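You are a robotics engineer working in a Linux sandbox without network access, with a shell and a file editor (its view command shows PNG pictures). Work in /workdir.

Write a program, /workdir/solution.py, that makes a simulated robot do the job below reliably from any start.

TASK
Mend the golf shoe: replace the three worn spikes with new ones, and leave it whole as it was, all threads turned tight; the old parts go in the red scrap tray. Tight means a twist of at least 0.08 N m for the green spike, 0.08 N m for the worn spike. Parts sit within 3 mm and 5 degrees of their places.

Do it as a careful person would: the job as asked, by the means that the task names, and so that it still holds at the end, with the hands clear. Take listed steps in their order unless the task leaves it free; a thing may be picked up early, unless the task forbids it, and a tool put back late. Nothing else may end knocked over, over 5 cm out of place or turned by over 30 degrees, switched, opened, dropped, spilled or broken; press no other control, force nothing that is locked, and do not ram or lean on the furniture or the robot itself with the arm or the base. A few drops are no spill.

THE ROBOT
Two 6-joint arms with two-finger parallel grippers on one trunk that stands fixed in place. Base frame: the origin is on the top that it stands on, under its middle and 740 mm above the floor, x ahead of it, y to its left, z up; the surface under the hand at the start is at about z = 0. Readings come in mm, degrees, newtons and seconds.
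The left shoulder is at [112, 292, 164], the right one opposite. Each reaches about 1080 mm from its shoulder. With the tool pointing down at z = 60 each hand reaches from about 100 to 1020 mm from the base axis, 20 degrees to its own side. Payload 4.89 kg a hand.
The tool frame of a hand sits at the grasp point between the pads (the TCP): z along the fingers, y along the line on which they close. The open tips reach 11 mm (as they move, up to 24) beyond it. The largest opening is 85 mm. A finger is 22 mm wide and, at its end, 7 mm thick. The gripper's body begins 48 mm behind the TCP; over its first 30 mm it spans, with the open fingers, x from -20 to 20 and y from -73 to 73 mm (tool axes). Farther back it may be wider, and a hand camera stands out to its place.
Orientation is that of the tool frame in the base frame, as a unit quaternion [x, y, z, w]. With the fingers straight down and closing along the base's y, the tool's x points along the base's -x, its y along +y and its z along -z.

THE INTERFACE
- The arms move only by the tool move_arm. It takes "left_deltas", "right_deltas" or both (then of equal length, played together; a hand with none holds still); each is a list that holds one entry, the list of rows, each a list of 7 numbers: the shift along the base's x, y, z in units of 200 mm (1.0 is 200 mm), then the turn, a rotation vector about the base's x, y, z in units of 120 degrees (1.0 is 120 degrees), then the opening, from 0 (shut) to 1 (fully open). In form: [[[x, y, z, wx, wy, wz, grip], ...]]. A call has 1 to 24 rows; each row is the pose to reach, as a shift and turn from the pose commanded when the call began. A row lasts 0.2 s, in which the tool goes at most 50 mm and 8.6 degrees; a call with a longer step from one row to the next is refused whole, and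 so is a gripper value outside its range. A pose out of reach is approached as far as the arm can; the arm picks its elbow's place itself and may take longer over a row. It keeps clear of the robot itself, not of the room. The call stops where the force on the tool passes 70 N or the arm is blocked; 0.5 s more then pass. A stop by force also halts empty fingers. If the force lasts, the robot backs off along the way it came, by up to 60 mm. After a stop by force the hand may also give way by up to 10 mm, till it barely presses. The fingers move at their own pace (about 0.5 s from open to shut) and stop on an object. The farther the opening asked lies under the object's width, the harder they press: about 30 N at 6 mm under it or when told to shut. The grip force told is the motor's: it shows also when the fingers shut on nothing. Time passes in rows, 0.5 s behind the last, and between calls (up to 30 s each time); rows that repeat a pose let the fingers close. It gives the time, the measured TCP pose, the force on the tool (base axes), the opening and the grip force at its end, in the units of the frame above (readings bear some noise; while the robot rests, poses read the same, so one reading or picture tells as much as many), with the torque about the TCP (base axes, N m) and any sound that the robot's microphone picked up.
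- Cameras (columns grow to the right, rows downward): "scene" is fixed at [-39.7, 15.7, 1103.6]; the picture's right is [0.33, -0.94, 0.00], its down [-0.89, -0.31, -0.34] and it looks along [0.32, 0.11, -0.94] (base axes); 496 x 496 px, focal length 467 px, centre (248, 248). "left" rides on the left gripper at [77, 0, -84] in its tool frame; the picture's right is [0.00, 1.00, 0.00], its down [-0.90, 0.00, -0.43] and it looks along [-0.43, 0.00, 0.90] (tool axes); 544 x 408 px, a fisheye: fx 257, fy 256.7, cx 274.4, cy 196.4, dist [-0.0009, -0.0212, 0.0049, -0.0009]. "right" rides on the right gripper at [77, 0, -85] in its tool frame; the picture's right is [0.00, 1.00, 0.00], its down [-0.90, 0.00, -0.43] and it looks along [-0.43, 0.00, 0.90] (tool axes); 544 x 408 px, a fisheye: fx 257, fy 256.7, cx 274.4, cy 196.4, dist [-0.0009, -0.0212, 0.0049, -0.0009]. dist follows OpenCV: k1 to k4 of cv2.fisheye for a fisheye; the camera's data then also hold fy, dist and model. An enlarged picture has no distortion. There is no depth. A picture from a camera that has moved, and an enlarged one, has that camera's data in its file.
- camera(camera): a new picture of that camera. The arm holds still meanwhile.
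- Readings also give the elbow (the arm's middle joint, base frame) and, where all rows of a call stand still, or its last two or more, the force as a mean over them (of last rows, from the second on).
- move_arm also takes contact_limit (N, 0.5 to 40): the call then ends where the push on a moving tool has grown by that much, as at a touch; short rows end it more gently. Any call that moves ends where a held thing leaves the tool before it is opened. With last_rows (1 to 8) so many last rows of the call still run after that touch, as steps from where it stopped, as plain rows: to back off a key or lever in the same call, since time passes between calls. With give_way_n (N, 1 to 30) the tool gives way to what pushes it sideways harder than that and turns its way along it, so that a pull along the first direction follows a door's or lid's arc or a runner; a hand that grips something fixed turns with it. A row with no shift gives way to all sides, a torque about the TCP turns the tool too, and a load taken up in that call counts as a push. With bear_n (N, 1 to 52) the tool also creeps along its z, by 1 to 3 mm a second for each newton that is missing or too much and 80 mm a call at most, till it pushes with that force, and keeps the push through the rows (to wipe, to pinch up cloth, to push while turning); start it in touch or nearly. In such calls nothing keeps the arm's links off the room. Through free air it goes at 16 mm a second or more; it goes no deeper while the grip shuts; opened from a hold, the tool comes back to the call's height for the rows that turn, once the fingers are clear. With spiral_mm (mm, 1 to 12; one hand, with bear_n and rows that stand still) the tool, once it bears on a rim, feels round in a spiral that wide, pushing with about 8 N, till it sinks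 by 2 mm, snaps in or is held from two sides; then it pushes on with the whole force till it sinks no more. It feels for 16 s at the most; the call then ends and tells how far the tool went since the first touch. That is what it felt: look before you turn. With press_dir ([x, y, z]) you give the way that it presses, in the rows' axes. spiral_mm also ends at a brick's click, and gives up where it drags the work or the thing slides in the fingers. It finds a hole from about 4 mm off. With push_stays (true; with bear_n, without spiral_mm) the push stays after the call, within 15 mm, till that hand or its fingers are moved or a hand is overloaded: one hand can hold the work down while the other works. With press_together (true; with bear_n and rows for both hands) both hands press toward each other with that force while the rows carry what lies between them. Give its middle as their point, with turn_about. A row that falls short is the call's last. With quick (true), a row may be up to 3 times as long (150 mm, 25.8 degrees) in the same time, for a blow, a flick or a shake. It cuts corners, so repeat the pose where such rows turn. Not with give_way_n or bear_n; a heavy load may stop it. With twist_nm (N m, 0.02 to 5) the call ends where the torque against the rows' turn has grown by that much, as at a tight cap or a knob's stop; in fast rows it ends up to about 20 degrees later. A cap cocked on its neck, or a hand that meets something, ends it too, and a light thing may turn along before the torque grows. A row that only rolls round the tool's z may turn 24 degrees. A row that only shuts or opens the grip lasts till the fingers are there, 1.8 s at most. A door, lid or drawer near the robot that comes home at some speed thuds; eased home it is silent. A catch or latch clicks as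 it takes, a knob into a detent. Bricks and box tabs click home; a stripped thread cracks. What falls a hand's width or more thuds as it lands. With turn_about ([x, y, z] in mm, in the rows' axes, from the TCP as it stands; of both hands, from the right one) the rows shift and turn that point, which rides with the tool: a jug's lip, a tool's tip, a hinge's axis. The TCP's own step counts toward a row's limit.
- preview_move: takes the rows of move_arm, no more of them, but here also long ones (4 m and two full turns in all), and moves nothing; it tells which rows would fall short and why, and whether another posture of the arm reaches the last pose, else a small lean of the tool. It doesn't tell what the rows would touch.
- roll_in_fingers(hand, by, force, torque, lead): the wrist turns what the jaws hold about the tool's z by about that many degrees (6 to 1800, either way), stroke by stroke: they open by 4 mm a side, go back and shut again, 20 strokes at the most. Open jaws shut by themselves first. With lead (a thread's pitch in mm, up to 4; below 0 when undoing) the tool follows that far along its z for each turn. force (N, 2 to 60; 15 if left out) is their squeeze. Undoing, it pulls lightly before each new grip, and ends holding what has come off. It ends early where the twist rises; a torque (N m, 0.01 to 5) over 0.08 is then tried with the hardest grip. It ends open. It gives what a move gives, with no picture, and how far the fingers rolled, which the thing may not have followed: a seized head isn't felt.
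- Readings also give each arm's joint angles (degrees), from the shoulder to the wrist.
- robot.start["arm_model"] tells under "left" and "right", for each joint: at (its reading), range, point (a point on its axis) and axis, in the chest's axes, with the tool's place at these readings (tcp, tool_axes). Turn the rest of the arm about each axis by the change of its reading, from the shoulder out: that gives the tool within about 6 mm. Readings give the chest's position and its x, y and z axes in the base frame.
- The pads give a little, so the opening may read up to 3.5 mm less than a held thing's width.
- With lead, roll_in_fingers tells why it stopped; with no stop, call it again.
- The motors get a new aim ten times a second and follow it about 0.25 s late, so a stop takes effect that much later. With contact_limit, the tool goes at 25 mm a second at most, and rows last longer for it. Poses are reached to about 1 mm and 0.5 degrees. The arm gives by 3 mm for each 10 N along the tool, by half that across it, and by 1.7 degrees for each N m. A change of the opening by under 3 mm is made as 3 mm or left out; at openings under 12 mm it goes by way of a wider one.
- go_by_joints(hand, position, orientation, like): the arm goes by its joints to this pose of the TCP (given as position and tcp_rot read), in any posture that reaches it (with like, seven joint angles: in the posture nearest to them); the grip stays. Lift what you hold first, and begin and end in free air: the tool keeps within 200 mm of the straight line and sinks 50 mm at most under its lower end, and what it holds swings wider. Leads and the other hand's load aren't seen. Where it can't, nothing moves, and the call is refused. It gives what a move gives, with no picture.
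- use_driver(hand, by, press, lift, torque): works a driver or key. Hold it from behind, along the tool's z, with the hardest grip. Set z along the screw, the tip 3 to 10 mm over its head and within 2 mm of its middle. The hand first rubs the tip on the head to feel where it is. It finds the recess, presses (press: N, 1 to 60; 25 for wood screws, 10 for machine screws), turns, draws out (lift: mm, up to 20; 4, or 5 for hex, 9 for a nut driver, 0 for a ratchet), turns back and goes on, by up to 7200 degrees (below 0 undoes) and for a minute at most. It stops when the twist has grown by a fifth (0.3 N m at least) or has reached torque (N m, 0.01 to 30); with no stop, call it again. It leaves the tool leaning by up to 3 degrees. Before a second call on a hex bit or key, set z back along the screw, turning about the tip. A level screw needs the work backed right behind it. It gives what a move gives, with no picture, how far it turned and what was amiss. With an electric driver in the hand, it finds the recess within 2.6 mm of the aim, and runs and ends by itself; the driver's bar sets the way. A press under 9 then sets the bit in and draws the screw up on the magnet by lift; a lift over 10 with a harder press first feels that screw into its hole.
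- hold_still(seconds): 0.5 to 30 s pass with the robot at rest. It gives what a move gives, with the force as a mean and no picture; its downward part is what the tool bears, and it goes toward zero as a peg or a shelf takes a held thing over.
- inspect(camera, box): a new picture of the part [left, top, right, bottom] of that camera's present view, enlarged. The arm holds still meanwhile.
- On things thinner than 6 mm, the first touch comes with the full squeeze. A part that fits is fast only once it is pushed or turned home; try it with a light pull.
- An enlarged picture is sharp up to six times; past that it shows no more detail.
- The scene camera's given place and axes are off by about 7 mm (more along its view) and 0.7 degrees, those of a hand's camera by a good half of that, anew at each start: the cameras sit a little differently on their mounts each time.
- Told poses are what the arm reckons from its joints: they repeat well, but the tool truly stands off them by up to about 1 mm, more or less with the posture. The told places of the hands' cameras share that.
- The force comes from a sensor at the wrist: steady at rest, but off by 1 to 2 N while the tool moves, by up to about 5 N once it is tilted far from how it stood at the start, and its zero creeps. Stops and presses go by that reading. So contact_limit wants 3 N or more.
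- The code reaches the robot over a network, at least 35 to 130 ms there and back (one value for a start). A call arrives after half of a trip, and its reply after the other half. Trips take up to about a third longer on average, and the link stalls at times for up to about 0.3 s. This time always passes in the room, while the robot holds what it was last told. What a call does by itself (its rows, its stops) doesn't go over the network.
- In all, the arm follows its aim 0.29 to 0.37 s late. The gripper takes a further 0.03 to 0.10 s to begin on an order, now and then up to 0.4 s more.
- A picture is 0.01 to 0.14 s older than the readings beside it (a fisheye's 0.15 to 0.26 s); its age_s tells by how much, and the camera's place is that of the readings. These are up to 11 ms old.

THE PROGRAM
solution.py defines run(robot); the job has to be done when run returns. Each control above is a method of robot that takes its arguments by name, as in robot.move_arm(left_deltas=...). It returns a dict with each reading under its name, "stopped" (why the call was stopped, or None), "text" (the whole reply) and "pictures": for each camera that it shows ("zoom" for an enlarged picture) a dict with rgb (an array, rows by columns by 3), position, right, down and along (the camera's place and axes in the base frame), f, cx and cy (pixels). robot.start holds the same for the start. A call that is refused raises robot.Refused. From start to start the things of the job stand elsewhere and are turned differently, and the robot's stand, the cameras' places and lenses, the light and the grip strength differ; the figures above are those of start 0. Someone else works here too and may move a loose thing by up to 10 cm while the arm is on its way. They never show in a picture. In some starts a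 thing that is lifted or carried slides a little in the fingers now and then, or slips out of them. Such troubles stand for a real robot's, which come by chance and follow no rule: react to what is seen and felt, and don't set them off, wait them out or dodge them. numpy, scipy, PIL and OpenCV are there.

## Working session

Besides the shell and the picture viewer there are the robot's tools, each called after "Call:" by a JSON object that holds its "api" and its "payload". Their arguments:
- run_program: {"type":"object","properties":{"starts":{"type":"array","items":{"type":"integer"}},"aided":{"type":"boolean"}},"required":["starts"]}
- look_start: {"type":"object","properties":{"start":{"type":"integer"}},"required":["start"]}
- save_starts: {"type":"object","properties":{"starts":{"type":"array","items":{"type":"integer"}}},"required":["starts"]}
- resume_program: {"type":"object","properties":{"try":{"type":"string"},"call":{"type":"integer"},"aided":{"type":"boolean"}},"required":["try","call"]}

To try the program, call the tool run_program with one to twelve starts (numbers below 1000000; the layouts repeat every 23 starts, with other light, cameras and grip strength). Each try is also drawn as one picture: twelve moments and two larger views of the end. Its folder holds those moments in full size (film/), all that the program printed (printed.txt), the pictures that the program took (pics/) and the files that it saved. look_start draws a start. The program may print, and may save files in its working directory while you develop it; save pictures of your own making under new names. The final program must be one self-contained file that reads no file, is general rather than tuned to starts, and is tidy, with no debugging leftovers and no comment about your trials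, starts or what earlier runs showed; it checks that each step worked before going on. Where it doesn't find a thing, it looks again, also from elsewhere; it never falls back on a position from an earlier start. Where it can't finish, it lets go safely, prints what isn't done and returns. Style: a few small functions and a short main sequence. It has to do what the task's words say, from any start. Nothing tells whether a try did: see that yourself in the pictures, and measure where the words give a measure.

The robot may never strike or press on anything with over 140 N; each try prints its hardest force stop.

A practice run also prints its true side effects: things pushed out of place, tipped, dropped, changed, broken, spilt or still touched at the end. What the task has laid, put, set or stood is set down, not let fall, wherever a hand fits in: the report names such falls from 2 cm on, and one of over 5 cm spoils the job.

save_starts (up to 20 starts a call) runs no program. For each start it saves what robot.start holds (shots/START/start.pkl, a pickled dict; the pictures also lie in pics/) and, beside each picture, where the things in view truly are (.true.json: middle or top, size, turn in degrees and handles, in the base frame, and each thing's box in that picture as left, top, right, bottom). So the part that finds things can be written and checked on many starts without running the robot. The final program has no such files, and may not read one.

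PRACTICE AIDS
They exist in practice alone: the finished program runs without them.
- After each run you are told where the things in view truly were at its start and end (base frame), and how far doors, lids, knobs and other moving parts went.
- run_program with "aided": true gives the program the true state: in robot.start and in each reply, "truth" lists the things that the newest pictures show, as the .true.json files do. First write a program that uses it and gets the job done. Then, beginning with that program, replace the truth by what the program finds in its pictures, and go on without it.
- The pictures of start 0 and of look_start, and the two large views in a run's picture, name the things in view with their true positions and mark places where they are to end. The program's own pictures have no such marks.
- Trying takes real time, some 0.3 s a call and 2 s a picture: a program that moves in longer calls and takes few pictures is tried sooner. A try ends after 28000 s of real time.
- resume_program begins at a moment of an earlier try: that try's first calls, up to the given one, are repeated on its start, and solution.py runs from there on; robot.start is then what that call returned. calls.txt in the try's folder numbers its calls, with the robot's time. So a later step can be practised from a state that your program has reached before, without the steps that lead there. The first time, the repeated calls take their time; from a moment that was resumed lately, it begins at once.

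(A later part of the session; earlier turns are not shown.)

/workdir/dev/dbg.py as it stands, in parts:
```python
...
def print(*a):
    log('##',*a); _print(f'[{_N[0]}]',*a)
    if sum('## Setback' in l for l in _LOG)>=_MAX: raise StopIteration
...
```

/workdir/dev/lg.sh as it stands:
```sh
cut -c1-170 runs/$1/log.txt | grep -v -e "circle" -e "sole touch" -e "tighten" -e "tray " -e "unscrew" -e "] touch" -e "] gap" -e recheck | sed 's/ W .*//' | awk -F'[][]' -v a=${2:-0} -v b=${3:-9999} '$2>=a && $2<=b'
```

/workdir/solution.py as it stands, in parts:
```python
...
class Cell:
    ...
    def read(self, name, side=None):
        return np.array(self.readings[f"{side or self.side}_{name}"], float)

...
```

View /workdir/runs/045_start248/film.png

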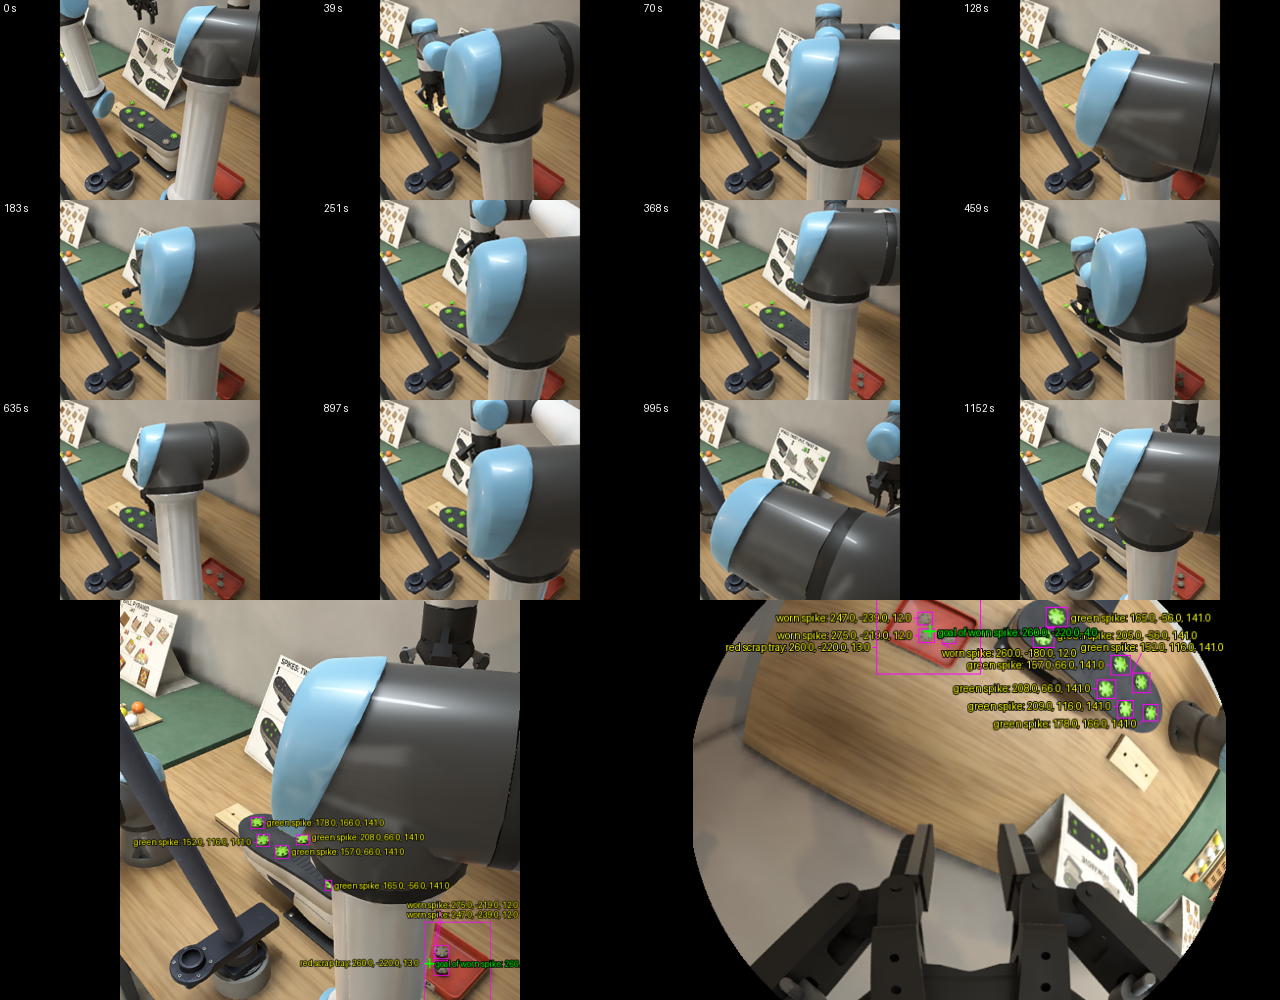

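```bash
cd /workdir && md5sum solution.py && awk '{printf "%s", substr($4,1,1)} NR%100==0{print ""}' runs/045_start248/calls.txt; echo; ls runs/045_start248/pics | grep -c left; sh dev/lg.sh 036_start120 150 260 | grep -e grasp -e measured; sh dev/lg.sh 033_start110 150 | grep -e grasp -e measured -e survey | head -14
```

```text
0e5aaa8d4989f2d3596138ef49d2635b  solution.py
pmmpmcpmipmipmipmmipmmipmipmcpmcpmcpmmcpmmimmmmmrmmpmmmmmimmmmmpmmcpmcpmcpmmcpmimmmmmmmrmmpmmmmimmmm
mpmmcpmcpmcpmmcpmimmmmmrmmpmmmimmmmmpmmcpmcpmcpmmcpmmipmipmimmmmmpmmmimimmmmmmmmmpmimmmmmrmpmimmmmmm
mrmipmcpmcpmcpmmcpmmmipmmipmmimmmmmmmpmmmmmmpmmcpmcpmcpmmcpmmipmipmimmmmmmmpmmmmmmmimimmmmmmmmmpmimm
mmmmrmpmimmmmmmmrmipmcpmcpmcpmmmcpmmmipmipmmimmmmmmmmmmmmmmmpmmmmmmmmmmmmmpmcpmcpmcpmmcpmmipmmipmimm
mmmmpmmmmmmmpmmcpmcpmcpmmcpmmipmmipmimmmmmmmpmmmimimmmmmmmmmmmimmmmmmmmmpmimmmrmipmcpmcpmcpmmcpm
2
[158] measured [278.4 174.1   7. ] tilt 0.50 miss 0.06
[160] grasp [-0.  -0.  21.8] pitch 0.00 skew 0.00 tilt 0.50
[227] measured [231.9 393.5   7.1] tilt 0.48 miss 0.12
[229] grasp [ 0.  -0.  20.8] pitch 10.00 skew 0.00 tilt 10.46
[153] survey 4 ggeegge [] G [332. 352.   9.] [226. 424.   9.] [ 80. 114.   9.] W
[161] measured [331.1 352.9   7.5] tilt 0.13 miss 0.13
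[163] grasp [-0.  -0.  21.8] pitch 0.00 skew 0.00 tilt 0.13
[223] survey 4 gggegge [] G [226. 424.   9.] [ 80. 114.   9.] W
[231] measured [225.1 423.9   7.4] tilt 0.36 miss 0.09
[233] grasp [-4.   0.  20.3] pitch 20.00 skew 0.00 tilt 19.69
[261] survey 4 gggegge [] G [342. 360.   9.] [ 80. 114.   9.] W
[269] measured [340.5 359.9   6.9] tilt 0.55 miss 0.08
[271] grasp [ 0.   0.  21.8] pitch 0.00 skew 0.00 tilt 0.55
[335] survey 4 gggggge [] G [ 80. 114.   9.] W
[343] measured [ 79.8 114.9   7.3] tilt 0.59 miss 0.27
[346] measured [ 79.9 114.9   7. ] tilt 0.60 miss 0.26
[349] grasp [-7.  -0.  19.8] pitch 30.00 skew 0.00 tilt 30.04
[380] survey 4 gggggge [] G [334.  84.   9.] W
```

```bash
cd /workdir && md5sum solution.py && wc -l solution.py && python3 -c "import ast;ast.parse(open('solution.py').read());print('parses')" && grep -nE "open\(|pickle|truth|np\.load|imwrite|\.save\(" solution.py; ls -d runs/* | tail -25; echo; for d in $(ls -d runs/* | tail -23); do echo "== $d"; cat $d/printed.txt; done
```

```text
0e5aaa8d4989f2d3596138ef49d2635b  solution.py
1214 solution.py
parses
runs/042_start119
runs/043_start118
runs/044_start230
runs/044_start231
runs/044_start232
runs/044_start233
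runs/044_start234
runs/044_start235
runs/044_start236
runs/044_start237
runs/044_start238
runs/044_start239
runs/044_start240
runs/044_start241
runs/045_start242
runs/045_start243
runs/045_start244
runs/045_start245
runs/045_start246
runs/045_start247
runs/045_start248
runs/045_start249
runs/045_start250
runs/045_start251
runs/045_start252

== runs/044_start230
The shoe is mended.
== runs/044_start231
The shoe is mended.
== runs/044_start232
The shoe is mended.
== runs/044_start233
Setback: the spike slipped out of the fingers
The shoe is mended.
== runs/044_start234
The shoe is mended.
== runs/044_start235
The shoe is mended.
== runs/044_start236
The shoe is mended.
== runs/044_start237
The shoe is mended.
== runs/044_start238
Setback: the new spike has moved
The shoe is mended.
== runs/044_start239
Setback: the new spike has moved
The shoe is mended.
== runs/044_start240
The shoe is mended.
== runs/044_start241
Setback: the spike slipped out of the fingers
The shoe is mended.
== runs/045_start242
The shoe is mended.
== runs/045_start243
The shoe is mended.
== runs/045_start244
The shoe is mended.
== runs/045_start245
Setback: the spike slipped out of the fingers
Setback: there is no free way to the place
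Setback: there is no free way to the place
Setback: the spike slipped out of the fingers
The shoe is mended.
== runs/045_start246
Setback: the new spike has moved
The shoe is mended.
== runs/045_start247
Setback: the spike slipped out of the fingers
The shoe is mended.
== runs/045_start248
Setback: there is no free way to the place
Setback: there is no free way to the place
Setback: there is no free way to the place
Setback: there is no free way to the place
The shoe is mended.
== runs/045_start249
The shoe is mended.
== runs/045_start250
Setback: the new spike has moved
The shoe is mended.
== runs/045_start251
Setback: the new spike has moved
The shoe is mended.
== runs/045_start252
The shoe is mended.
```

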